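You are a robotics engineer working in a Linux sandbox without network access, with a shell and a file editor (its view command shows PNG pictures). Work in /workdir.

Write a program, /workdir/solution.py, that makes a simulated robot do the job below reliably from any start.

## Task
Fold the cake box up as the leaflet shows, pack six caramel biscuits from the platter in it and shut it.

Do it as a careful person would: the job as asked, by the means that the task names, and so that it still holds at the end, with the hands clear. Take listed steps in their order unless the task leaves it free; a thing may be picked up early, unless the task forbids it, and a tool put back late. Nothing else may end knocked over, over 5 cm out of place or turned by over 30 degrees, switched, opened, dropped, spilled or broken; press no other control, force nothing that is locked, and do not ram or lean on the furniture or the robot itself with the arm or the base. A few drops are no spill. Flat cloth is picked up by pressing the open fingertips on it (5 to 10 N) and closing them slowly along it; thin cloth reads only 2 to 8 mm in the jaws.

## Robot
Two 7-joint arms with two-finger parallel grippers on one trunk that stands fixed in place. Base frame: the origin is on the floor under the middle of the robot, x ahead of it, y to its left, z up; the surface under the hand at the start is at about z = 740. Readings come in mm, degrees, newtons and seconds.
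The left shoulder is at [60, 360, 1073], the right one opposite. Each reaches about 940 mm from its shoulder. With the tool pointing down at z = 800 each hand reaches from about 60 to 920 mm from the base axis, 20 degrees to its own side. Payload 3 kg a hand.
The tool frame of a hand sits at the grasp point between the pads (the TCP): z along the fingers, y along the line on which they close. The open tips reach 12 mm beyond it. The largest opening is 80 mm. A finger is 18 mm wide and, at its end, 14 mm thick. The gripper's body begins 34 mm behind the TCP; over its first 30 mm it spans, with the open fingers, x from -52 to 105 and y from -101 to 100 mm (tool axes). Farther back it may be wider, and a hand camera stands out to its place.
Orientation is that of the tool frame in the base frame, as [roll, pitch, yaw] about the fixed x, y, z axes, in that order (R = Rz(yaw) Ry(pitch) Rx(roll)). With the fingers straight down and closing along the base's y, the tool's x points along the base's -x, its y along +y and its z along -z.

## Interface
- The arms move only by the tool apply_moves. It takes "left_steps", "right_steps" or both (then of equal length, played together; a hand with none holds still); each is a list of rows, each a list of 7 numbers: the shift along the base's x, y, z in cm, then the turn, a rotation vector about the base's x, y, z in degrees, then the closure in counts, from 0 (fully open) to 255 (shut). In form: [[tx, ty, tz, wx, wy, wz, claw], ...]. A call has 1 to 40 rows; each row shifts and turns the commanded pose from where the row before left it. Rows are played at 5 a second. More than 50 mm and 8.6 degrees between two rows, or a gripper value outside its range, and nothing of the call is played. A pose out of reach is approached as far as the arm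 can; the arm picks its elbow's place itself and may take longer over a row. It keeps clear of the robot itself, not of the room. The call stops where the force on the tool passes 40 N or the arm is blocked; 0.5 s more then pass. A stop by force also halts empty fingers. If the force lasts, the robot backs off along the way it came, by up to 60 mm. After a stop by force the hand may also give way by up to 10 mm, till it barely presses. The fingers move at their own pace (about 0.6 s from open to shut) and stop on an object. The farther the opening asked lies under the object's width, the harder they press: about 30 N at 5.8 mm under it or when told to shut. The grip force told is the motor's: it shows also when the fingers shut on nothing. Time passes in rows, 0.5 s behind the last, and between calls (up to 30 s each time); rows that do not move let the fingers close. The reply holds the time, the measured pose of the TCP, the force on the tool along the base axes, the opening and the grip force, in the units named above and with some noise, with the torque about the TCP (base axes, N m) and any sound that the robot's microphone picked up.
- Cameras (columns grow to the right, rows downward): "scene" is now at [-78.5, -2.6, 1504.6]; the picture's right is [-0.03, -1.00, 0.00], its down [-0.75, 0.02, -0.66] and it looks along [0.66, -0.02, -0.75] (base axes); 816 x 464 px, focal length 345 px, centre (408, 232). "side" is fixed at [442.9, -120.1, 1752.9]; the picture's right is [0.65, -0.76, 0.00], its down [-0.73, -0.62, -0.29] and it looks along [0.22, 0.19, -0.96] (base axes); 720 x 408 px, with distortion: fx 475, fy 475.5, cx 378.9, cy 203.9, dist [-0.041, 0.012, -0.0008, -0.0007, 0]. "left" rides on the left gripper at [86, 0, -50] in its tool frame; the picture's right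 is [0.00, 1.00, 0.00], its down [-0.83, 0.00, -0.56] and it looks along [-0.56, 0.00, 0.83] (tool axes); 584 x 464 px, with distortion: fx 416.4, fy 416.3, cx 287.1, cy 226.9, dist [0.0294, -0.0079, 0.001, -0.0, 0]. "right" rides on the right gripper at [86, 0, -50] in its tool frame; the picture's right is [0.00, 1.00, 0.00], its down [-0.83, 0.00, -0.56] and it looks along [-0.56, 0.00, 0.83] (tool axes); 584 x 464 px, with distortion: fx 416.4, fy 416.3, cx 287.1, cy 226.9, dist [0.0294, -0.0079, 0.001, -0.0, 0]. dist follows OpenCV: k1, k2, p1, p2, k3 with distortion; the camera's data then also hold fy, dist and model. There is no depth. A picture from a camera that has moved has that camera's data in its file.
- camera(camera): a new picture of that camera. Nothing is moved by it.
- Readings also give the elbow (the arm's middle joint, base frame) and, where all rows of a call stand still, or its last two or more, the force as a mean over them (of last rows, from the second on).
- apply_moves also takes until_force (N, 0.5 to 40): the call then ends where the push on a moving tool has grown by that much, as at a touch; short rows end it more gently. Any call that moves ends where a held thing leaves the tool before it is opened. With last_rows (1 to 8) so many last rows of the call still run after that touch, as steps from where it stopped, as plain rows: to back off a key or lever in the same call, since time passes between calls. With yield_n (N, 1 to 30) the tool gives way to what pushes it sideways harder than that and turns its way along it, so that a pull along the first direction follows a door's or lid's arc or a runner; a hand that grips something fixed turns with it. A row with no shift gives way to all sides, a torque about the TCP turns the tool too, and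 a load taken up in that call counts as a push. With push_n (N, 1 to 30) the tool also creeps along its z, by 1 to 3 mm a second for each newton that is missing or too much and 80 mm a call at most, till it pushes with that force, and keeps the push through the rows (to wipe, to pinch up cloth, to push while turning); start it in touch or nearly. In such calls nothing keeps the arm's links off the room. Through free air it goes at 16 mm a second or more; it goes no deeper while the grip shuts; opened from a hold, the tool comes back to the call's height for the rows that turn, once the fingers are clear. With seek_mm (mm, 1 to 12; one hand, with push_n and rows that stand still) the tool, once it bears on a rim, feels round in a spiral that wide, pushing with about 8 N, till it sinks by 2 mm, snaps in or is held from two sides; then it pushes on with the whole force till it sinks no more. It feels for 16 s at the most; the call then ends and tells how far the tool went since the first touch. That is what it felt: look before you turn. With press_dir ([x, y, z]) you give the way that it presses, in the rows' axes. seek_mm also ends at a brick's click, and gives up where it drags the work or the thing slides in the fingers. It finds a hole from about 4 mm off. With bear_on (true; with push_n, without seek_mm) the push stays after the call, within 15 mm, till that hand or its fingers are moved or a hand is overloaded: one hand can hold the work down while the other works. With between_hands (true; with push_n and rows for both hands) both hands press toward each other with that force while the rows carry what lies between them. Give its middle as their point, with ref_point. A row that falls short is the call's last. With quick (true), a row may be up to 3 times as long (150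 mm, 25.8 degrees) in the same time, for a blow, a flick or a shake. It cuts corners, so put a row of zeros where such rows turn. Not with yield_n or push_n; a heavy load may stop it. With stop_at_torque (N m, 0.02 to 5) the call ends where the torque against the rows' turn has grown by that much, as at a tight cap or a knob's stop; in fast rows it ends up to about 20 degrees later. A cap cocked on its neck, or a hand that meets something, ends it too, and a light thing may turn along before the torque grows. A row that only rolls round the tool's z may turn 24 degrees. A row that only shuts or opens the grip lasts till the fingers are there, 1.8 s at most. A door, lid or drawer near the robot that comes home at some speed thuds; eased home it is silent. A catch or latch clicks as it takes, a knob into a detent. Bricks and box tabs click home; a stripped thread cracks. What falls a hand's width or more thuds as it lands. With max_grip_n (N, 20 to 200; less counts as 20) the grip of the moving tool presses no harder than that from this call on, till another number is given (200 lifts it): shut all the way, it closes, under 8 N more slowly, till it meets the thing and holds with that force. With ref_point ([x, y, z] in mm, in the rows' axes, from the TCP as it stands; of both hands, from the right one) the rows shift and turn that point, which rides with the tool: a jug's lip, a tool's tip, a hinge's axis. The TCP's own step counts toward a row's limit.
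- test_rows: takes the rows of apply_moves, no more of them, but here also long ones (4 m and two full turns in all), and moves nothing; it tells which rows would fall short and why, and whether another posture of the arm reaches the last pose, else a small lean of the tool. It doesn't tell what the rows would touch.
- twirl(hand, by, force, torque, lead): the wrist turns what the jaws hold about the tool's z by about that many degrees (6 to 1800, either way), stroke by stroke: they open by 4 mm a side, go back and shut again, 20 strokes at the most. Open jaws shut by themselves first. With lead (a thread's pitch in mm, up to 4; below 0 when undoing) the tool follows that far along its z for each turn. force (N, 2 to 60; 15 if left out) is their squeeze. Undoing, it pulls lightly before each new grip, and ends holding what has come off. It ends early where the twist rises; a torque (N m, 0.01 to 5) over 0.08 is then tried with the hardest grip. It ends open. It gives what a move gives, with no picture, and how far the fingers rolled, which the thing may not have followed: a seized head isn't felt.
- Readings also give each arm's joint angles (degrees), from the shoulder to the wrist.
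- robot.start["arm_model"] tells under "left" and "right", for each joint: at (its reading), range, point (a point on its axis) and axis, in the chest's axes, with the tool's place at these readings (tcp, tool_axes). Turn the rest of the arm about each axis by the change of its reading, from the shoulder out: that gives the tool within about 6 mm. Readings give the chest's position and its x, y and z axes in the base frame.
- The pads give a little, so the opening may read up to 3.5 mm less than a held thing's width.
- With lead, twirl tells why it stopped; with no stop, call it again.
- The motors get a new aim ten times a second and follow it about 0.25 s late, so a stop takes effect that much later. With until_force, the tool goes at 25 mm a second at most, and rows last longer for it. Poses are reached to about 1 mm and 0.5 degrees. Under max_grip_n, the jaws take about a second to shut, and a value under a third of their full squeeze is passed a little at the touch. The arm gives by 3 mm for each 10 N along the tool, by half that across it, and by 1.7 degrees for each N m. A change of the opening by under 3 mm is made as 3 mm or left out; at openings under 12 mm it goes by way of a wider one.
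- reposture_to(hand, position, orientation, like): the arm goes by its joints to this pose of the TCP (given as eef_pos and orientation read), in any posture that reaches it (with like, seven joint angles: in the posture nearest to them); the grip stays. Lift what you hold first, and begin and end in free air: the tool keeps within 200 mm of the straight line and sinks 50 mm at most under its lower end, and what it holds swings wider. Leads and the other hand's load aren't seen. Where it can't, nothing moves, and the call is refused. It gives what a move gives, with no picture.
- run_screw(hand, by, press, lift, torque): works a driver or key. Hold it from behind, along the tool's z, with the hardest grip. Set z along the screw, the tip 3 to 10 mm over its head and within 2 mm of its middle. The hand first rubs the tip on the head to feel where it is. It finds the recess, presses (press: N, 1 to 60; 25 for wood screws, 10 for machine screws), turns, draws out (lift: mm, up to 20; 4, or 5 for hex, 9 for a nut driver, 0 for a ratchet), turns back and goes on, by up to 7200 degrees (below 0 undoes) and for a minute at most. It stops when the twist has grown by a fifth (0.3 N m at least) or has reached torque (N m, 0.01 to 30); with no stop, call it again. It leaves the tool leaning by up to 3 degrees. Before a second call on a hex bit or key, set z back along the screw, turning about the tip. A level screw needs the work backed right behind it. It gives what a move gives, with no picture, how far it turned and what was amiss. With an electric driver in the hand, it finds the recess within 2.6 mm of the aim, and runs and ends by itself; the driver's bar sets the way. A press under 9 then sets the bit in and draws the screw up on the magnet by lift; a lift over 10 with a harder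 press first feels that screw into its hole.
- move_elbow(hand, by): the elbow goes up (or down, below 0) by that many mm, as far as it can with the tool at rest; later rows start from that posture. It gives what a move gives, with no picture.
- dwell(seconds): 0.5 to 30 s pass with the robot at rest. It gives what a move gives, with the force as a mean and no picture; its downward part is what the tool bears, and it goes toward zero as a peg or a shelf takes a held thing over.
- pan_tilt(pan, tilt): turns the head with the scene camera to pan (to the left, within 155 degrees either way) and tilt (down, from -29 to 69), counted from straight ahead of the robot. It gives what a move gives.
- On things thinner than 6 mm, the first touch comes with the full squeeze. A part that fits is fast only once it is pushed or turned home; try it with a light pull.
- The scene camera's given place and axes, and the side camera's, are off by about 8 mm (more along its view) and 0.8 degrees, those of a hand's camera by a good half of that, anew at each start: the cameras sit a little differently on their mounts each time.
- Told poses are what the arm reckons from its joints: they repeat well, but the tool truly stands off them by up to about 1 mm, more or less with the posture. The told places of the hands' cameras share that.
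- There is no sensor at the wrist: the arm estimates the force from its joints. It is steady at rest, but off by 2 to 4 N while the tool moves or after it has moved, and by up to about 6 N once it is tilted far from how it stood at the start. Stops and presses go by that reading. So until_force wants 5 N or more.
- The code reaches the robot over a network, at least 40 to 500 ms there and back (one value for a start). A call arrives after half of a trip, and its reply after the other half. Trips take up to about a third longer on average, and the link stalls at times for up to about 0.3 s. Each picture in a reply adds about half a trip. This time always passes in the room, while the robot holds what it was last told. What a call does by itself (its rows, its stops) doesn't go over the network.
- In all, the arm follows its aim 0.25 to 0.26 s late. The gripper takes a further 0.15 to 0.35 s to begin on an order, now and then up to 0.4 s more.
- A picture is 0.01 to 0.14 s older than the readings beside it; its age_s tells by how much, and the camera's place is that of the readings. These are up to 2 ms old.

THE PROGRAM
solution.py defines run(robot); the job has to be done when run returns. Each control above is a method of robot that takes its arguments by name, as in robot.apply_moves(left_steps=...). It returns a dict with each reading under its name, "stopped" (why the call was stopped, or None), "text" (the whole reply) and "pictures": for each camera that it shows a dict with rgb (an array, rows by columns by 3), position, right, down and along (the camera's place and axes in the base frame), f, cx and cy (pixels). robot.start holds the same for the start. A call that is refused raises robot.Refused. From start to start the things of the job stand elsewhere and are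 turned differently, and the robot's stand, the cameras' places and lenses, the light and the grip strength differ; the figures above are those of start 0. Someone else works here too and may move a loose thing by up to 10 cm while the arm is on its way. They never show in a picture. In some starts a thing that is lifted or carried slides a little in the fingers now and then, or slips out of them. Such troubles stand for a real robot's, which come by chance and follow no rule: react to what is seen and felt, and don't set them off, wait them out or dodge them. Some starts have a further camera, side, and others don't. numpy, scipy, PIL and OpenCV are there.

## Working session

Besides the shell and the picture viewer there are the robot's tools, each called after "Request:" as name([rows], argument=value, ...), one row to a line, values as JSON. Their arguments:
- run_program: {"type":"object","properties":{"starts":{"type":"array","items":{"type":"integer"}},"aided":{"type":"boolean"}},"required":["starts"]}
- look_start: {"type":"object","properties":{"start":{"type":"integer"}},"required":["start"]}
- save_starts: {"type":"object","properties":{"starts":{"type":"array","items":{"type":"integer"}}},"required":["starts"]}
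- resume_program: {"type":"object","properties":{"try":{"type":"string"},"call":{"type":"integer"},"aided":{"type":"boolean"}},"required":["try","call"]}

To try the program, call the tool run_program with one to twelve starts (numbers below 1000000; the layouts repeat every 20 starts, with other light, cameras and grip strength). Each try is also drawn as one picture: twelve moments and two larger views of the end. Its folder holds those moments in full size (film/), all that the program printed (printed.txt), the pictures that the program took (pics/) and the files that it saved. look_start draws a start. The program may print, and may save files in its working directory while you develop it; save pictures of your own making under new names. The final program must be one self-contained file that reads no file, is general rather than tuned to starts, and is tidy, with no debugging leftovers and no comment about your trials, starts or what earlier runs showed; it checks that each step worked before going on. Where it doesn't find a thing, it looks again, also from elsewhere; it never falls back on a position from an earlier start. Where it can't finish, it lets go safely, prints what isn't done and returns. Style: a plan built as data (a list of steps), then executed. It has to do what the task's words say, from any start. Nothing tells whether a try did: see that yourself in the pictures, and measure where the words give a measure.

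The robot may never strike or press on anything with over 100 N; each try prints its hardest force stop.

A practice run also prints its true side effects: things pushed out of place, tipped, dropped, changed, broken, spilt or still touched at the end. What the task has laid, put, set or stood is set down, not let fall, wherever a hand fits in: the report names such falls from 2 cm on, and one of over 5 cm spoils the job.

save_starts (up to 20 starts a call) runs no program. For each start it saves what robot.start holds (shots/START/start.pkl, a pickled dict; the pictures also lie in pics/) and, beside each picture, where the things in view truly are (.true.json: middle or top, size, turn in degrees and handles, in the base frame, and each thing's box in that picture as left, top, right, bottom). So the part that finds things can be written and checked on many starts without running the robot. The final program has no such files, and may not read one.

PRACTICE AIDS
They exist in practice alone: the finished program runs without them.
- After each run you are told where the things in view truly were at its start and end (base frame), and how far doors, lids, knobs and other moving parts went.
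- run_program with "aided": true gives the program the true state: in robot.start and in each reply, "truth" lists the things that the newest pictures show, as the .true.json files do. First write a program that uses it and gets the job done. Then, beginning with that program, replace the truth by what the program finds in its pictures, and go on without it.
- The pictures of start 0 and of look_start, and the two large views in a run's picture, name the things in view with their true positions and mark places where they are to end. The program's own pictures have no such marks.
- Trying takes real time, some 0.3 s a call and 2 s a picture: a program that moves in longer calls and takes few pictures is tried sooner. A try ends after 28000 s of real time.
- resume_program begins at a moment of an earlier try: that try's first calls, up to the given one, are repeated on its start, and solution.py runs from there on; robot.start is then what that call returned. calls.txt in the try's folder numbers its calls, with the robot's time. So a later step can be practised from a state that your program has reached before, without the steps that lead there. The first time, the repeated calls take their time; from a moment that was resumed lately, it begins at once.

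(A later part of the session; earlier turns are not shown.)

```bash
cd /workdir; cat src/5_plan.py; cat dev/shim.py; cat dev/x7.py; cat dev/x0_309.py
```

```text
# --------------------------------------------------------------------------
# The plan
# --------------------------------------------------------------------------

# Stations are where the box has to lie; x counts from the table's near edge.
Station = namedtuple("Station", "x y yaw slack_x slack_y slack_yaw")
SIDE_OUT = Station(63, 238, 0, 3.5, 10, 2.2)    # the near side overhangs the edge
INLAND = Station(118, 238, 0, 10, 12, 4)        # both hands reach their ears
LID_OUT = Station(245, 230, 90, 5, 12, 2.5)     # the lid's end overhangs the edge
CORNER_OUT = Station(90, 175, 15, 5, 10, 2)     # a corner of the lid overhangs it


class Step(namedtuple("Step", "label station action arguments folds packed gape clicks", defaults=((), {}, 0, 360, 0))):
    """A step has worked once the pictures show its `folds`, so many biscuits `packed` and no wider a `gape` of the lid,
    and so many `clicks` have been heard.

    A fold is given by its least and its usual angle; one that ends up hidden has no least."""

    @property
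    def usual(self):
        return {name: usual for name, (_, usual) in self.folds.items()}

    @property
    def least(self):
        return {name: least for name, (least, _) in self.folds.items() if least}


UPRIGHT = (72, 88)
SHUT = {"back wall": (78, 88), "lid": (70, 92), "tuck flap": (None, 88)}
PLAN = [
    Step("loosen the far side", SIDE_OUT, lever_far_side, (), {"far side": (16, 22)}),
    Step("crease the near side", SIDE_OUT, fold_side, (NEAR, 80, 0), {"near side": (27, 36)}),
    Step("crease the far side", SIDE_OUT, fold_side, (FAR, 80, 0), {"far side": (29, 36)}),
    Step("stand the far side", SIDE_OUT, fold_side, (FAR, 157, 20), {"far side": (70, 82)}),
    Step("stand the near side", SIDE_OUT, fold_side, (NEAR, 157, 20), {"near side": (70, 82)}),
    Step("turn the front ears in", INLAND, fold_ears, (FRONT,), {"near front ear": UPRIGHT, "far front ear": UPRIGHT}),
    Step("turn the back ears in", INLAND, fold_ears, (BACK,), {"near back ear": UPRIGHT, "far back ear": UPRIGHT}),
    Step("square the near side", INLAND, square_near_side),
    Step("lift the front wall", SIDE_OUT, lift_front_wall, (), {"front wall": (22, 31)}),
    Step("lock the front wall", SIDE_OUT, lock_front_wall, (),
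         {"front wall": (80, 90), "wall top": (None, 86), "inner wall": (None, 93)}, clicks=TABS),
    Step("crease the back wall", CORNER_OUT, crease_back_wall),
    Step("crease the tuck flap", LID_OUT, fold_lid_flap, (EY, 105, 0), {"tuck flap": (38, 53)}),
    Step("stand the near wing", LID_OUT, fold_lid_flap, (-EX, 172, 5), {"near wing": (86, 96)}),
    Step("stand the far wing", LID_OUT, fold_lid_flap, (EX, 172, 5), {"far wing": (86, 96)}),
    *[Step(f"pack biscuit {count}", CORNER_OUT, pack, packed=count) for count in range(1, len(SPOTS) + 1)],
    Step("tuck the lid in", None, shut_lid, (CORNER_OUT,), SHUT, gape=12),
    Step("press the lid home", None, press_lid, (), SHUT, gape=4.5),
    Step("slide the box clear of the edge", None, push_inland, (45,)),
]
TRIES = 7


class Job:
    def __init__(self, robot):
        self.hands = Hands(robot)
        self.eyes = Eyes(robot, self.hands)
        self.vacant = np.zeros(2)   # a place that a biscuit has been taken from
        self.failed_grips = []      # turns of the hand at which the next biscuit could not be taken

    @property
    def folds(self):
        return self.eyes.box.folds

    def approach(self, elbows=None, **poses):
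        """Fly hands over some poses, see that the box is still in its place, and come down."""
        for hand, pose in poses.items():
            self.hands.fly(hand, pose, (elbows or {}).get(hand, 25))
        self.eyes.confirm(poses)
        self.hands.go(**poses)

    def bring(self, station):
        table = self.eyes.table
        goal = Place(*table.world((station.x, station.y, 0))[:2], table.yaw + station.yaw)
        for _ in range(5):
            if (np.abs(vec(*self.hands.frame) - goal) <= station[3:]).all():
                return
            (carry if self.folds["far side"] > 65 else drag)(self, goal)
            self.eyes.survey()
        raise Trouble("the box could not be brought to its place")

    def shows(self, step):
        return (all(self.folds[name] >= least for name, least in step.least.items())
                and len(self.eyes.packed) >= step.packed and self.eyes.box.gape <= step.gape
                and self.hands.clicks >= step.clicks)

    def recover(self, step):
        """Get clear of the work and see how things stand."""
        self.hands.back_off()
        if self.eyes.table is None:
            self.eyes.calibrate()
            return
        self.hands.park()
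        try:
            self.eyes.survey(step.usual, step.least)
        except Trouble:
            self.eyes.seek()
            self.eyes.survey(step.usual, step.least)

    def carry_out(self, step):
        lost = self.eyes.table is None
        for _ in range(TRIES):
            try:
                if lost:
                    self.recover(step)
                    lost = False
                if not (step.folds or step.packed) or not self.shows(step):
                    if step.station:
                        self.bring(step.station)
                    step.action(self, *step.arguments)
                self.eyes.survey(step.usual, step.least)
                if self.shows(step):
                    return
                print(f"{step.label}: it does not prove done")
            except Trouble as trouble:
                print(f"{step.label}: {trouble}")
                lost = True
        raise Trouble(f"{TRIES} tries to {step.label} failed")


def run(robot):
    job = Job(robot)
    for index, step in enumerate(PLAN):
        try:
            job.carry_out(step)
        except Trouble as trouble:
            job.hands.back_off()
            print(f"Stopped: {trouble}. Not done: {', '.join(later.label for later in PLAN[index:])}.")
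            return
    print("The box is folded, packed with six biscuits and shut.")
# ---------------- dev shim: logging only
import builtins, pickle, time, traceback
def print(*a):
    with open("log.txt", "a") as f: builtins.print(*a, file=f)
np.set_printoptions(precision=1, suppress=True, linewidth=200)
NAMES = {"left side": "near side", "right side": "far side", "left front ear": "near front ear", "right front ear": "far front ear",
         "left back ear": "near back ear", "right back ear": "far back ear", "front wall": "front wall", "wall top": "wall top", "inner wall": "inner wall",
         "back wall": "back wall", "lid": "lid", "lid flap": "tuck flap", "left lid wing": "near wing", "right lid wing": "far wing"}
ABBR = {n: "".join(w[0] for w in n.split()) for n in NAMES.values()}; ABBR["front wall"] = "FW"
_call = Hands.call
VERBOSE, SHOTS, LABEL, T0, COUNT = [False], [], [""], time.time(), [0]
def _logged(self, control, **arguments):
    try: _call(self, control, **arguments)
    finally:
        r = self.readings
        extra = [l[:110] for l in r["text"].split("\n") if l.strip() and not l.startswith(("stops so far", "time", "left_", "right_", "chest", "head", "left joints", "right joints"))]
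        F = max(np.linalg.norm(self.force(h)) for h in HANDS)
        COUNT[0] += 1
        if True:
            s = ("   " if extra or VERBOSE[0] or F > 33 else " v ") + f"c{COUNT[0]} [{r['time']:.0f}] {control[:5]}"
            for h in HANDS:
                if h + "_steps" in arguments or arguments.get("hand") == h:
                    p = self.frame.local_pose(self.measured(h, 0))
                    s += f" {h[0].upper()}{(p.point + 12 * p.axes[:, 2]).round(1)} F{(self.force(h) @ self.frame.axes).round()} w{self.width(h):.1f} g{self.grip(h):.1f}"
            print(s, extra or "")
Hands.call = _logged
class Spy:
    def __init__(self, robot): self.robot, self.hands = robot, None
    def __getattr__(self, name): return getattr(self.robot, name)
    def camera(self, camera):
        r = self.robot.camera(camera=camera); COUNT[0] += 1
        SHOTS.append((LABEL[0], camera, r["pictures"][camera], r.get("truth"), {k: v for k, v in self.hands.readings.items() if k not in ("pictures", "truth", "text")}))
        return r
def told(n):
    place, folds = None, {}
    for rec in SHOTS[-n:]:
        for t in rec[3] or []:
            name = t["name"].replace("cake box ", "")
            if name in NAMES and "now" in t: folds[NAMES[name]] = t["now"]
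            if name == "cake box": place = vec(*t["centre"][:2], t["yaw"])
    return place, folds
SHARE = [0]
_fit = fit_box
def fit_box(*a, **k):
    out = _fit(*a, **k); SHARE[0] = out[1]; return out
def tell(eyes, tag, n):
    place, folds = told(n); box = eyes.box
    print(f" {tag} c{COUNT[0]} [{eyes.hands.readings['time']:.0f}] #{len(SHOTS) - n}", vec(*box.place), "" if place is None else f"err{(vec(*box.place) - place).round(0) + 0}", f"{SHARE[0]:.2f}",
          " ".join(f"{ABBR[k]}{box.folds[k]:.0f}" + (f"/{folds[k]:.0f}" if k in folds and abs(folds[k] - box.folds[k]) > 2 else "") for k in Box.CREASES if abs(box.folds[k]) > 1.5 or abs(folds.get(k, 0)) > 2),
          eyes.packed[:, :2].round().astype(int).tolist() if len(eyes.packed) else "", f"strays {eyes.strays[:, :2].round()}" if len(eyes.strays) else "")
_survey, _calibrate, _carry_out, _init, _run = Eyes.survey, Eyes.calibrate, Job.carry_out, Eyes.__init__, run
def survey(self, *a, **k):
    try: _survey(self, *a, **k)
    finally: tell(self, "survey", 2)
def calibrate(self):
    _calibrate(self); tell(self, "calibrate", 5); print("   table", vec(*self.table), {k: v.round(2).tolist() for k, v in self.mounts.items()})
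def carry_out(self, step):
    LABEL[0] = step.label; print("==", step.label, f"(real {time.time() - T0:.0f} s)"); _carry_out(self, step)
def init(self, robot, hands):
    spy = Spy(robot); spy.hands = hands; _init(self, spy, hands)
Eyes.survey, Eyes.calibrate, Job.carry_out, Eyes.__init__ = survey, calibrate, carry_out, init
_below, _next = Eyes.biscuit_below, Eyes.next_biscuit
def true_biscuits(place): return [(place.local(vec(*t["centre"])), min(t["tilt"], 180 - t["tilt"])) for t in SHOTS[-1][3] or [] if "biscuit" in t["name"]]
def below(self, guess):
    t0 = time.process_time(); b, others = _below(self, guess); T = true_biscuits(self.box.place); s = ""
    if T: c, t = min(T, key=lambda e: np.linalg.norm(e[0] - b.middle)); s = f"err{b.middle - c} true tilt {t}"
    print(f" survey below #{len(SHOTS) - 1} spin {bearing(self.hands.here('right').axes[:, 0] * -1):.0f}", b.middle, b.tilt[:2].round(), len(others), s, f"{time.process_time() - t0:.1f}s"); return b, others
def nxt(self):
    t0 = time.process_time(); b = _next(self); print(" survey next", b.middle, f"{time.process_time() - t0:.1f}s"); return b
Eyes.biscuit_below, Eyes.next_biscuit = below, nxt
def save():
    for rec in SHOTS: rec[2]["rgb"] = np.asarray(rec[2]["rgb"], np.uint8)
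    pickle.dump(SHOTS, open("shots.pkl", "wb"))
def run(robot):
    try: _run(robot)
    except Exception: print(traceback.format_exc())
    finally: save()
_grip = best_grip
def best_grip(*a):
    s = _grip(*a); print(" survey grip", s); return s
def run(robot):
  try:
    job = restore(robot); hands, eyes = job.hands, job.eyes
    hands.aims["right"] = hands.frame.world_pose(astride(-85, 9, 36))
    VERBOSE[0] = True
    C = ("scene", "left")
    def step(tag, **k):
        try: hands.go(**k)
        except Trouble as t: print("      !!", str(t)[:60])
        state(job, tag, C)
    step("pinch", pace=5, rest=3, right=astride(-90.5, 11, 0))
    for w in (8,):
        step(f"pinch {w}", pace=5, rest=3, right=[astride(-90.5, 11, w)])
    for z in (7, 4, 2, 0, -2, -4, -6):
        step(f"down {z}", pace=2, rest=2, right=astride(-90.5, z, w))
        if hands.clicks >= 2 or hands.force("right")[2] > 32: break
  except Exception: print(traceback.format_exc())
  finally: save()
def restore(robot):
    job = Job(robot); eyes = job.eyes
    eyes.table = Place(*[403.5, 0.0, 0.4])
    eyes.mounts.update({k: vec(*v) for k, v in {'left': [-0.94, -4.86, 0.25, -0.23, 0.43, -0.61], 'right': [-2.73, -4.23, 1.57, -0.68, 0.5, -0.25], 'scene': [6.29, 3.38, -6.42, -0.1, 0.7, -0.92]}.items()})
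    folds = dict.fromkeys(Box.NAMES, 0.0); back = {v: k for k, v in ABBR.items()}
    folds.update({back[a]: float(b) for a, b in [('FW', '89'), ('wt', '86'), ('iw', '93'), ('tf', '50'), ('ns', '91'), ('nw', '96'), ('nfe', '88'), ('nbe', '89'), ('fs', '91'), ('fw', '97'), ('ffe', '88'), ('fbe', '89')]})
    eyes.settle_on(Box([492.0, 171.7, 16.1], folds))
    eyes.packed = np.pad(np.reshape([[-35, 5], [-36, 57], [33, 4], [32, 54]], (-1, 2)).astype(float), ((0, 0), (0, 1)), constant_values=13)
    eyes.filled = eyes.packed.copy()
    eyes.blues = dict.fromkeys(CAMERAS, eyes.shot("scene").blue)
    return job
```

```bash
cd /workdir; ls runs | tail -30; ls runs/107* | head -30; cat dev/B dev/P dev/LL dev/X; cat src/1_geometry.py
```

```text
097_start314
097_start315
097_start318
097_start319
098_start306
098_start308
098_start309
098_start310
098_start311
098_start318
099_start309
100_start309
101_start310
102_start310
103_start310
104_start310
105_start310
106_start310
107_start309
107_start310
107_start320
107_start321
107_start322
107_start323
107_start324
107_start325
107_start326
107_start327
107_start328
107_start331
runs/107_start309:
calls.txt
film
film.png
log.txt
pics
printed.txt
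shots.pkl
solution.py

runs/107_start310:
calls.txt
film
film.png
log.txt
pics
printed.txt
shots.pkl
solution.py

runs/107_start320:
calls.txt
film
film.png
log.txt
pics
printed.txt
shots.pkl
solution.py

#!/bin/bash
# brief log: only lines that are not routine
for d in /workdir/runs/${1}_*; do echo "### $d"; awk '/^==/{lab=$0; next} /^ survey|^ calibrate|^   table|^ v /{next} /heard: click/ && !/stopped/{next} {if(lab!=""){print lab; lab=""}; print}' $d/log.txt | cut -c1-${2:-230}; done
#!/bin/bash
# pack log
sed -E 's/ FW9[0-9].*fbe[0-9/]+//; s/ err\[[^]]*\] [01]\.[0-9]+//; s/ +/ /g; s/survey (below|next)/\1/' /workdir/runs/${1}*/log.txt | grep -v "^ v " | awk '/^ survey/{n=gsub(/\], \[/,"|"); sub(/ \[\[.*\]\] /, " packed " n+1 " ")} {print}' | cut -c1-${2:-200}
#!/bin/bash
d=$(ls -d /workdir/runs/[0-9]* | tail -1); echo $d; sed -E 's/ +/ /g; s/ cake \[.*//; s/ (ffe|fs|nfe|ns)[0-9.]+//g' $d/log.txt | grep -v "^ v " | cut -c1-${1:-170}
#!/bin/bash
# X start "ERR" : build the front wall experiment
cd /workdir; sed -i "s/^ERR = .*/ERR = ($2)/" dev/x5.py; python3 dev/build.py dev/shim.py dev/x0_$1.py dev/x6.py dev/x5.py; python3 -m py_compile solution.py
"""Fold a cake box from its flat blank, pack six biscuits in it and shut it.

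Lengths are in mm, angles in degrees and forces in N. Hand poses are given in
the box's frame: its origin lies on the table under the middle of the base,
+Y points to the lid and +Z up. "Near" parts lie at -X, "far" parts at +X.

A crease keeps only some 55 % of its greatest bend, so whatever has to stand
by itself is folded far over. The tuck flap is left springy on purpose: it
bears on the front wall and so holds the lid down.
"""
import itertools
import math
import re
from collections import namedtuple

import cv2
import numpy as np
from scipy.linalg import block_diag
from scipy.ndimage import label, map_coordinates, white_tophat
from scipy.spatial.transform import Rotation

HANDS = ("left", "right")
OUTWARD = {"left": 1, "right": -1}
NEAR, FAR = -1, 1
FRONT, BACK = -1, 1
TABLE = 740.0
EX, EY, EZ = np.eye(3)


class Trouble(Exception):
    """A step went wrong: the hands back off and the step may be tried again."""


# --------------------------------------------------------------------------
# Geometry
# --------------------------------------------------------------------------

TIP = 12.0          # the fingertips reach this far beyond the TCP
FINGER_HALF = 9.0   # half a finger's width
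FINGER = 14.5       # a fingertip's thickness

Pose = namedtuple("Pose", "point axes opening")


def sin(angle):
    return math.sin(math.radians(angle))


def cos(angle):
    return math.cos(math.radians(angle))


def bearing(vector):
    return math.degrees(math.atan2(vector[1], vector[0]))


def vec(*values):
    return np.array(values, float)


def unit(vector):
    return vector / np.linalg.norm(vector, axis=-1, keepdims=True)


def turn(rotation_vector):
    return Rotation.from_rotvec(rotation_vector, degrees=True).as_matrix()


def turn_between(old, new):
    return Rotation.from_matrix(new @ old.T).as_rotvec(degrees=True)


def ramp(value, span, outputs):
    return float(np.interp(value, span, outputs))


class Place(namedtuple("Place", "x y yaw")):
    """A frame that lies on the table."""

    @property
    def origin(self):
        return vec(self.x, self.y, TABLE)

    @property
    def axes(self):
        return turn(self.yaw * EZ)

    def world(self, points):
        return self.origin + np.asarray(points, float) @ self.axes.T

    def local(self, points):
        return (points - self.origin) @ self.axes

    def world_pose(self, pose):
        return Pose(self.world(pose.point), self.axes @ pose.axes, pose.opening)

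    def local_pose(self, pose):
        return Pose(self.local(pose.point), self.axes.T @ pose.axes, pose.opening)

    def toward(self, other, share):
        return Place(*(vec(*self) + share * (vec(*other) - vec(*self))))


def aim(spin, *leans):
    """Tool axes: fingers down, the camera at bearing 180 + spin, then leant.

    Each lean is a level vector: the hand leans that way by its length."""
    axes = turn(spin * EZ) @ np.diag([-1.0, 1.0, -1.0])
    for lean in leans:
        axes = turn(np.cross(EZ, lean)) @ axes
    return axes


def tip_corners(axes, opening):
    """The corners of the fingertips, from the middle between them."""
    return np.array([[x, sign * (opening / 2 + y), 0] for x in (-FINGER_HALF, FINGER_HALF)
                     for sign in (-1, 1) for y in (0, FINGER)]) @ axes.T


def at(point, axes, opening=0.0, spot=(0, 0)):
    """The pose that puts a spot (tool x, y) of the fingertips' plane on a point."""
    return Pose(vec(*point) - axes @ vec(*spot, TIP), axes, opening)


def standing(x, y, z, axes, opening=0.0):
    """The pose over x, y whose lowest fingertip corner is at height z."""
    return at((x, y, z - tip_corners(axes, opening)[:, 2].min()), axes, opening)


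def shift(pose, by=0.0, opening=None):
    return Pose(pose.point + by, pose.axes, pose.opening if opening is None else opening)


def raised(pose, height):
    return shift(pose, max(0.0, height - pose.point[2]) * EZ)
```

```bash
cd /workdir; cat src/3b_vision.py
```

```text
# --------------------------------------------------------------------------
# Seeing
# --------------------------------------------------------------------------

CAMERAS = (*HANDS, "scene")
SMALL_TURNS = np.arange(-21, 22, 3.0)


class Shot:
    """A picture. Its layers are looked up at points of the room, and are NaN where it shows nothing."""

    def __init__(self, picture, camera, opening=None, blue=None):
        self.camera = camera
        self.told_eye = vec(*picture["position"])
        self.told_axes = np.column_stack([picture[name] for name in ("right", "down", "along")])
        self.focal, self.centre = vec(picture["f"], picture.get("fy", picture["f"])), vec(picture["cx"], picture["cy"])
        self.lens = picture.get("dist", np.zeros(5))
        self.mount(np.zeros(6))
        logs = np.log(cv2.GaussianBlur(np.asarray(picture["rgb"], np.float32), (0, 0), 0.8) + 5)
        if opening is not None:
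            rows, columns = np.indices(logs.shape[:2])
            logs[(rows > self.centre[1] + 112) & (np.abs(columns - self.centre[0]) > 2.1 * opening - 18)] = np.nan
        warmth = logs[..., 0] - logs[..., 2]
        self.blue = np.nanpercentile(warmth, 4) if blue is None else blue
        self.light, self.warmth = logs[..., :2].mean(2), warmth - self.blue      # warmth: 0 on the table, 0.8 on card
        self.pale = self.light + 2 * np.minimum(self.warmth, 0.4)    # a biscuit outshines card, platter and table
        self.card = np.clip((self.warmth - 0.65) / 0.15, -1, 1)

    def mount(self, error):
        """Allow for the camera's sitting off its told place, by a shift and a turn in its own axes."""
        self.eye, self.axes = self.told_eye + self.told_axes @ error[:3], self.told_axes @ turn(error[3:])

    def pixel_size(self, points):
        return np.abs((points - self.eye) @ self.axes[:, 2]) / self.focal[0]

    def pixels(self, points):
        x, y, z = np.moveaxis((points - self.eye) @ self.axes, -1, 0)
        x, y = (np.clip(value / np.maximum(z, 1), -2, 2) for value in (x, y))
        (k1, k2, p1, p2, k3), r2 = self.lens, x * x + y * y
        gain = 1 + r2 * (k1 + r2 * (k2 + r2 * k3)) + 2 * (p1 * y + p2 * x)
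        return np.stack([x * gain + p2 * r2, y * gain + p1 * r2], -1) * self.focal + self.centre

    def look(self, layer, points):
        columns, rows = np.moveaxis(self.pixels(points), -1, 0)
        return map_coordinates(layer, [rows, columns], order=1, cval=np.nan)

    def across(self, layer, points, out, offsets):
        """A layer's profiles across edges, at offsets given in pixels."""
        steps = out * self.pixel_size(points)[:, None]
        return self.look(layer, points[:, None] + steps[:, None] * np.asarray(offsets, float)[:, None])


def table_grid(centre, half, step, height=0.0):
    span = np.arange(-half, half + 0.01, step)
    return vec(*centre[:2], TABLE + height) + span[:, None, None] * EX + span[None, :, None] * EY


def search_box(shots, box, reach, yaws):
    """The box's likeliest place within reach: card inside its outline, and none outside."""
    step, half = 5.0, 450
    plans = [np.nan_to_num(shot.look(shot.card, table_grid(box.place, half + reach, step))).astype(np.float32)
             for shot in shots]
    best = (-np.inf, None)
    for yaw in box.place.yaw + yaws:
        score, turned = 0, Box(box.place._replace(yaw=yaw), box.folds)
        for shot, plan in zip(shots, plans):
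            points, out, gap = turned.edges(shot.eye)
            stencil = np.zeros((round(2 * half / step) + 1,) * 2, np.float32)
            for offset in (-14, -6, 6, 14):
                rays = (points + offset * out)[np.isinf(gap)] - shot.eye
                cells = shot.eye + rays * (TABLE - shot.eye[2]) / np.minimum(rays[:, 2:], -1) - box.place.origin
                cells = np.round((cells[:, :2] + half) / step).astype(int)
                np.add.at(stencil, tuple(cells[((cells >= 0) & (cells < len(stencil))).all(1)].T), -np.sign(offset))
            score = score + cv2.matchTemplate(plan, stencil, cv2.TM_CCORR)
        if score.max() > best[0]:
            x, y = step * vec(*np.unravel_index(score.argmax(), score.shape)) - reach + box.place[:2]
            best = (score.max(), Box((x, y, yaw), box.folds))
    return best[1]


def match_outline(shot, box, reach):
    """Where the box's outline really runs: for each of its points in view, how many pixels farther out."""
    points, out, gap = box.edges(shot.eye)
    offsets = np.arange(-reach - 2, reach + 2.1, 0.5)
    profiles = shot.across(shot.warmth, points, out, offsets)
    seen = np.flatnonzero(np.isinf(gap) & np.isfinite(profiles).all(1))
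    profiles = np.minimum(profiles[seen], 0.95)
    falls = (profiles[:, :-8] - profiles[:, 8:]) * (profiles[:, :-8] > 0.6)
    peak = falls.max(1, keepdims=True, initial=0)
    near_peak = np.abs(np.arange(falls.shape[1]) - falls.argmax(1)[:, None]) <= 4
    weights = np.maximum(0, falls - 0.7 * peak) * near_peak + 1e-9
    found = np.where(peak[:, 0] > 0.15, weights @ offsets[4:-4] / weights.sum(1), np.nan)
    return seen, points[seen], out[seen], found


def fit_box(shots, box, mounts, loose=(), calibrate=False):
    """Refine the box's place, some of its folds and, on request, the cameras' mounts.

    Also tells what share of its outline was found where it belongs."""
    def unpack(values):
        if calibrate:
            mounts.update(zip(CAMERAS, values[-18:].reshape(3, 6)))
        for shot in shots:
            shot.mount(mounts[shot.camera])
        return Box(values[:3], {**box.folds, **dict(zip(loose, values[3:]))})

    def misfit(values):
        points = unpack(values).points
        return np.concatenate([((points[seen] + lift - shot.eye) @ shot.axes * planes).sum(1)
                               for shot, (seen, lift, planes) in zip(shots, matches)])

    prior = vec(*box.place, *(box.folds[name] for name in loose), *[0] * 18 * calibrate)
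    spread = vec(30, 30, 10, *[5] * len(loose), *[6, 6, 6, 0.6, 0.6, 0.6] * 3 * calibrate)
    values = prior.copy()
    for reach in (16, 10, 5, 3):
        now, matches = unpack(values), []
        for shot in shots:
            seen, points, out, found = match_outline(shot, now, reach)
            size = shot.pixel_size(points)
            rays = unit(points + out * (found * size)[:, None] - shot.eye)
            planes = (out - rays * (rays * out).sum(1)[:, None]) / size[:, None] @ shot.axes
            matches.append([part[np.isfinite(found)] for part in (seen, points - now.points[seen], planes)])
        errors = misfit(values)
        slopes = np.column_stack([(misfit(values + 0.01 * nudge) - errors) / 0.01 for nudge in np.eye(len(values))])
        change = np.zeros(len(values))
        for _ in range(6):
            weights = 0.25 / (1 + ((errors + slopes @ change) / (reach / 3)) ** 2)
            change = -np.linalg.solve(slopes.T * weights @ slopes + np.diag(spread ** -2),
                                      slopes.T * weights @ errors + (values - prior) / spread ** 2)
        values = values + change
    box = unpack(values)
    found = np.concatenate([match_outline(shot, box, 4)[3] for shot in shots])
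    return box, (np.abs(found) < 2).sum() / max(len(found), 60)


def support(shots, box):
    """How well the pictures bear out the edges that the box would show."""
    total = 0.0
    for shot in shots:
        points, out, gap = box.edges(shot.eye)
        shown = gap > 5
        inside, outside = shot.across(shot.card, points[shown], out[shown], (-4, 3)).T
        contrast = np.ptp(shot.across(shot.light, points[shown], out[shown], (-3, -1.5, 0, 1.5)), axis=1)
        edge = np.where(np.isinf(gap[shown]), (1 - outside) / 2, np.minimum(1, contrast / 0.3))
        total += np.where(inside > -0.5, edge - 0.5, -1)[np.isfinite(inside + outside + contrast)].sum()
    return total


def scan_fold(shots, box, name):
    """The box with one crease at another angle, if the pictures clearly bear that out better."""
    others = [Box(box.place, {**box.folds, name: angle}) for angle in np.arange(0, 121, 2.0)]
    return max([box, *others], key=lambda other: support(shots, other) + 6 * (other is box))


def rim_contrast(inner, outer):
    return np.nan_to_num(np.clip((inner - outer) / 0.3, -1, 1))


def creamy(warmths):
    return (np.abs(warmths - 0.7) < 0.35).mean(0)


def find_discs(shot, centre, reach, bottom, least=0.75):
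    """The middles of what looks like biscuits that lie flat at some height, the clearest first."""
    step, margin = 1.5, 21
    grid = table_grid(centre, reach + margin * step, step, bottom + MIDDLE + RIM)
    pale, warmth, size = shot.look(shot.pale, grid), shot.look(shot.warmth, grid), len(grid) - 2 * margin

    def ring(layer, radius):
        corners = margin + np.round(radius / step * CIRCLE).astype(int)
        return np.array([layer[row:row + size, column:column + size] for row, column, _ in corners])

    score = cv2.GaussianBlur(rim_contrast(ring(pale, 19), ring(pale, 25)).mean(0) * creamy(ring(warmth, 12)), (0, 0), 1)
    peaks = (score == cv2.dilate(score, np.ones((35, 35)))) & (score > least)
    return grid[margin:-margin, margin:-margin][peaks][np.argsort(-score[peaks])] - RIM * EZ


def find_streaks(shot, centre, reach):
    """The middles of broad streaks of caramel, such as a biscuit shows that is seen edge on."""
    grid = table_grid(centre, reach, 1.5, CARD + MIDDLE)
    warmth = np.nan_to_num(shot.look(shot.warmth, grid))
    streaks, count = label((white_tophat(warmth, 9) > 0.3) & (warmth > 1.1))
    return [points.mean(0) for points in (grid[streaks == index + 1] for index in range(count)) if len(points) > 45]


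def judge_biscuits(shot, poses, slack):
    """How well a picture shows biscuits (middle and tilt): the rims of both halves, and the caramel between them."""
    axes, ray = turn(poses[:, 3:] @ (EX, EY)), unit(poses[:, :3] - shot.eye)
    out, up = np.einsum("nij,kj->kni", axes, CIRCLE), axes[..., 2]
    up = -up * np.sign((up * ray).sum(-1, keepdims=True))
    across = unit(up * (out * ray).sum(-1, keepdims=True) - out * (up * ray).sum(-1, keepdims=True))
    ring, flank = poses[:, :3] + 19.6 * out + 2.5 * across, np.clip(-4 * (out * ray).sum(-1) - 0.6, 0, 1)
    upper, lower = (rim_contrast(*(shot.look(shot.pale, ring + height * up + by * across) for by in (-slack, slack)))
                    for height in (RIM, -RIM))
    caramel = np.clip(np.nan_to_num(shot.look(shot.warmth, ring + 2.5 * up) - 1) / 0.3, 0, 1)
    top = creamy(shot.look(shot.warmth, poses[:, :3] + RIM * up + 12 * out))
    sunk = np.maximum(0, TABLE + 0.5 + MIDDLE + sag(poses[:, 3:]) - poses[:, 2])
    side = (flank * (lower + 2 * caramel - 1.2)).sum(0) / np.maximum(flank.sum(0), 8)
    return (upper.mean(0) + 0.3 * side) * top - sunk / 20 - sag(poses[:, 3:]) / 300


def fit_biscuit(shot, guess):
    """The biscuit about there, however it is tilted, and how well the picture bears it out."""
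    tilts = [(0, 0)] + [tilt * way[:2] for tilt in (25, 50, 78) for way in CIRCLE[::3]]
    points, ray = table_grid(guess, 12, 3, guess[2] - TABLE).reshape(-1, 3), unit(guess - shot.eye)
    poses = np.array([[(*point, *tilt) for point in points + sag(tilt) * ray / ray[2]] for tilt in tilts])
    moves = vec(*itertools.product((0, -1, 1), repeat=5)) @ block_diag([EX, EY, 3 * ray], 4 * np.eye(2))
    rounds = [(6, 2, 2.5)] * 2 + [(3, 1, 1.5)] * 3 + [(1, 0.5, 0.9)] * 4 + [(1, 0.25, 0.5)] * 4 + [(1, 0, 0.5)]
    for rivals, stride, slack in rounds:
        scores = judge_biscuits(shot, poses.reshape(-1, 5), max(slack, 1.5 * shot.pixel_size(guess)))
        scores = scores.reshape(len(poses), -1)
        best = np.argsort(-scores.max(1))[:rivals]
        poses = poses[best, scores[best].argmax(1), None] + stride * moves
    pose = poses[0, 0]
    return Biscuit(pose[:3], pose[3:] @ (EX, EY)), judge_biscuits(shot, pose[None], 2)[0]


def find_biscuits(shot, centre, reach, least=0.85):
    """The biscuits near a place, also those that stand, lean or lie on each other. The best has to score `least`."""
    guesses = [guess for bottom in (5, 20) for guess in find_discs(shot, centre, reach, bottom, 0.35)]
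    fits = [fit_biscuit(shot, guess) for guess in guesses + find_streaks(shot, centre, reach)]
    found = []
    for biscuit, score in sorted(fits, key=lambda fit: -fit[1]):
        if score > (0.85 if found else least) and all(math.dist(biscuit.middle, other.middle) > 18 for other in found):
            found.append(biscuit)
    return found


def find_table_edge(shots):
    """A frame on the line where the blue top begins, ahead of the robot; its X points across the table."""
    xs, ys, found = np.arange(280, 540, 0.5), np.arange(-400, 800, 10.0), []
    for shot in shots:
        warmth = shot.look(shot.warmth, TABLE * EZ + xs[:, None] * EX + ys[:, None, None] * EY)
        falls = np.nan_to_num((warmth[:, :-8] - warmth[:, 8:]) * (warmth[:, 8:] < 0.2))
        found += [(xs[row.argmax() + 4], y) for row, y in zip(falls, ys) if row.max() > 0.2]
    x, y = np.reshape(found, (-1, 2)).T
    lines = [np.abs(x - x0 - slope * (y - y0)) < 2 for x0, y0 in found for slope in np.linspace(-0.1, 0.1, 41)]
    on_line = max(lines, key=np.sum, default=[])
    if np.sum(on_line) < 25:
        raise Trouble("the table's edge was not found")
    slope, offset = np.polyfit(y[on_line], x[on_line], 1)
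    return Place(offset, 0.0, -bearing((1, slope)))


class Eyes:
    """Keeps track of the table's edge, the box and the biscuits."""

    def __init__(self, robot, hands):
        self.robot, self.hands = robot, hands
        self.mounts = {camera: np.zeros(6) for camera in CAMERAS}
        self.blues = {}
        self.table = self.box = None
        self.views = []
        self.filled = np.zeros((0, 3))      # the spots on which biscuits have been set down
        self.packed = np.zeros((0, 3))      # the biscuits seen on those
        self.strays = np.zeros((0, 3))      # other biscuits seen in the tray
        self.mislaid = False                # one has been taken, but not set down
        self.false_leads = []               # places at which a closer look showed none

    def shot(self, camera, close_up=False):
        """A new picture. A close-up may show no table, so it keeps the colours of the one before."""
        picture = self.robot.camera(camera=camera)["pictures"][camera]
        opening = self.hands.width(camera) if camera in HANDS else None
        shot = Shot(picture, camera, opening, self.blues[camera] if close_up else None)
        shot.mount(self.mounts[camera])
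        self.blues[camera] = shot.blue
        return shot

    def settle_on(self, box):
        self.box, self.hands.frame = box, box.place

    def expect(self, folds):
        """Note the angles to which some creases will spring back if the step in hand fails."""
        self.box = Box(self.box.place, {**self.box.folds, **folds})

    def seek(self):
        """Look for the box all over the table, with the arms out of the way."""
        folds = self.box.folds if self.box else dict.fromkeys(Box.NAMES, 0.0)
        self.hands.park()
        for pan in (None, 0, 25, -25):
            if pan is not None:
                self.hands.call("pan_tilt", pan=pan, tilt=45)
            shots = [self.shot("scene")]
            box = search_box(shots, Box((600, 100, 0), folds), 400, np.arange(-180, 180, 4.0))
            box, share = fit_box(shots, box, self.mounts)
            if share > 0.45:
                self.settle_on(box)
                return shots[0]
        raise Trouble("the box was not found")

    def face_box(self):
        """Pictures of the box from the left and from the right."""
        place = self.hands.frame
        centre = place.world((0, ramp(abs(place.yaw), [30, 90], [60, 170]), 220))
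        self.hands.pose_both({hand: Pose(centre + 205 * side * EY, aim(-90 * side), 80.0)
                              for hand, side in OUTWARD.items()})
        return [self.shot(hand) for hand in HANDS]

    def calibrate(self):
        """Find the flat blank and the table's edge, and from several views how the cameras really sit."""
        shots = [self.seek()]
        middle = vec(420, self.box.place.world((0, 75, 0))[1], TABLE + 230)
        self.hands.pose_both({hand: Pose(middle + 175 * side * EY, aim(0), 80.0) for hand, side in OUTWARD.items()})
        shots += [self.shot(hand) for hand in HANDS] + self.face_box()
        box = search_box(shots[1:], self.box, 60, np.arange(-6, 7, 2.0))
        box, share = fit_box(shots, box, self.mounts, calibrate=True)
        if share < 0.8:
            self.mounts = {camera: np.zeros(6) for camera in CAMERAS}
            raise Trouble("the views of the blank do not agree")
        self.table = find_table_edge(shots[1:])
        self.settle_on(box)

    def survey(self, expected=(), watched=()):
        """Measure the box anew. Some creases may have come to expected angles; the watched ones may be at any."""
        shots = self.face_box()
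        outcomes = [{**self.box.folds, **expected}] if expected else []
        guesses = [search_box(shots, Box(self.hands.frame, folds), 120, SMALL_TURNS)
                   for folds in outcomes + [self.box.folds]]
        box = max((fit_box(shots, guess, self.mounts)[0] for guess in guesses), key=lambda fit: support(shots, fit))
        for names in (watched, Box.CREASES):
            for name in names:
                box = scan_fold(shots, box, name)
            loose = [name for name in Box.CREASES if box.folds[name] or name == "back wall"]
            box, share = fit_box(shots, box, self.mounts, loose)
            if share > 0.8:
                break
        if share < 0.55:
            raise Trouble("the box is not where it was left")
        self.settle_on(box)
        found = box.place.local(find_discs(shots[1], box.place, 110, CARD))
        on_spot = distances(found, self.filled) < 7
        self.views, self.packed, self.strays = shots, found[on_spot], found[~on_spot & (beyond_walls(found) < 0)]

    def confirm(self, cameras):
        """See that nobody has moved the box while the hands were on their way."""
        shots = [self.shot(camera, close_up=True) for camera in cameras]
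        other = fit_box(shots, search_box(shots, self.box, 120, SMALL_TURNS), self.mounts)[0]
        moved = np.abs(other.points - self.box.points).max() > 14
        if moved and support(shots, other) > support(shots, self.box) + 15:
            self.hands.frame = other.place
            raise Trouble("the box has been moved")

    def unpacked(self, shots, centre, reach):
        """The middles of the biscuits in some pictures, but for those that are known to be packed."""
        place, middles = self.box.place, []
        for shot in shots:
            for biscuit in find_biscuits(shot, centre, reach):
                off_ray = np.cross(place.world(self.packed) - shot.eye, unit(biscuit.middle - shot.eye))
                if (np.linalg.norm(off_ray, axis=1) > 12).all():
                    middles.append(biscuit.middle)
        return place.local(np.reshape(middles, (-1, 3)))

    def on_table(self):
        found = self.box.place.local(find_discs(self.shot("scene"), (self.table.x + 250, -150), 400, PLATTER))
        return found[beyond_walls(found) > 0]

    def looks_for_biscuits(self):
        """Ever more thorough looks for biscuits that are still to be packed; those astray in the tray go first."""
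        place = self.box.place
        if self.mislaid:
            self.mislaid = False
            yield self.unpacked(self.views, place, 130)
        yield self.strays
        yield self.on_table()
        yield self.unpacked(self.views, place, 200)
        for y, spin in itertools.product((-120, -300, -480), (0, 90)):
            over = vec(self.table.x + 150, y, TABLE + 240)
            self.hands.fly("right", place.local_pose(Pose(over, aim(spin), 80.0)))
            yield self.unpacked([self.shot("right")], over + 100 * turn(spin * EZ) @ EX, 240)
            yield self.on_table()

    def next_biscuit(self):
        for found in self.looks_for_biscuits():
            found = [middle for middle in found if sum(math.dist(middle, lead) < 15 for lead in self.false_leads) < 2]
            if found:
                return Biscuit(min(found, key=lambda middle: math.hypot(*middle[:2]) - 5 * middle[2]), np.zeros(3))
        raise Trouble("no further biscuit was found")

    def biscuit_below(self, guess):
        """From the right hand's camera: the topmost biscuit about there, and the middles of its neighbours."""
        place, shot = self.box.place, self.shot("right", close_up=True)
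        found = find_biscuits(shot, place.world(guess), 48, 0.7)
        found = [Biscuit(place.local(middle), tilt @ place.axes) for middle, tilt in found]
        found = [other for other in found if (np.linalg.norm(self.packed - other.middle, axis=1) > 15).all()]
        if not found:
            self.false_leads.append(guess)
            raise Trouble("the biscuit is not where it was seen")
        biscuit = min(found, key=lambda other: math.dist(other.middle[:2], guess[:2]) - 3.5 * other.middle[2])
        bottom = CARD if beyond_walls(guess) < 0 else PLATTER
        others = np.vstack([place.local(find_discs(shot, place.world(guess), 110, bottom, 0.55)), self.packed])
        return biscuit, others[distances(others, biscuit.middle[None]) > 25]
```

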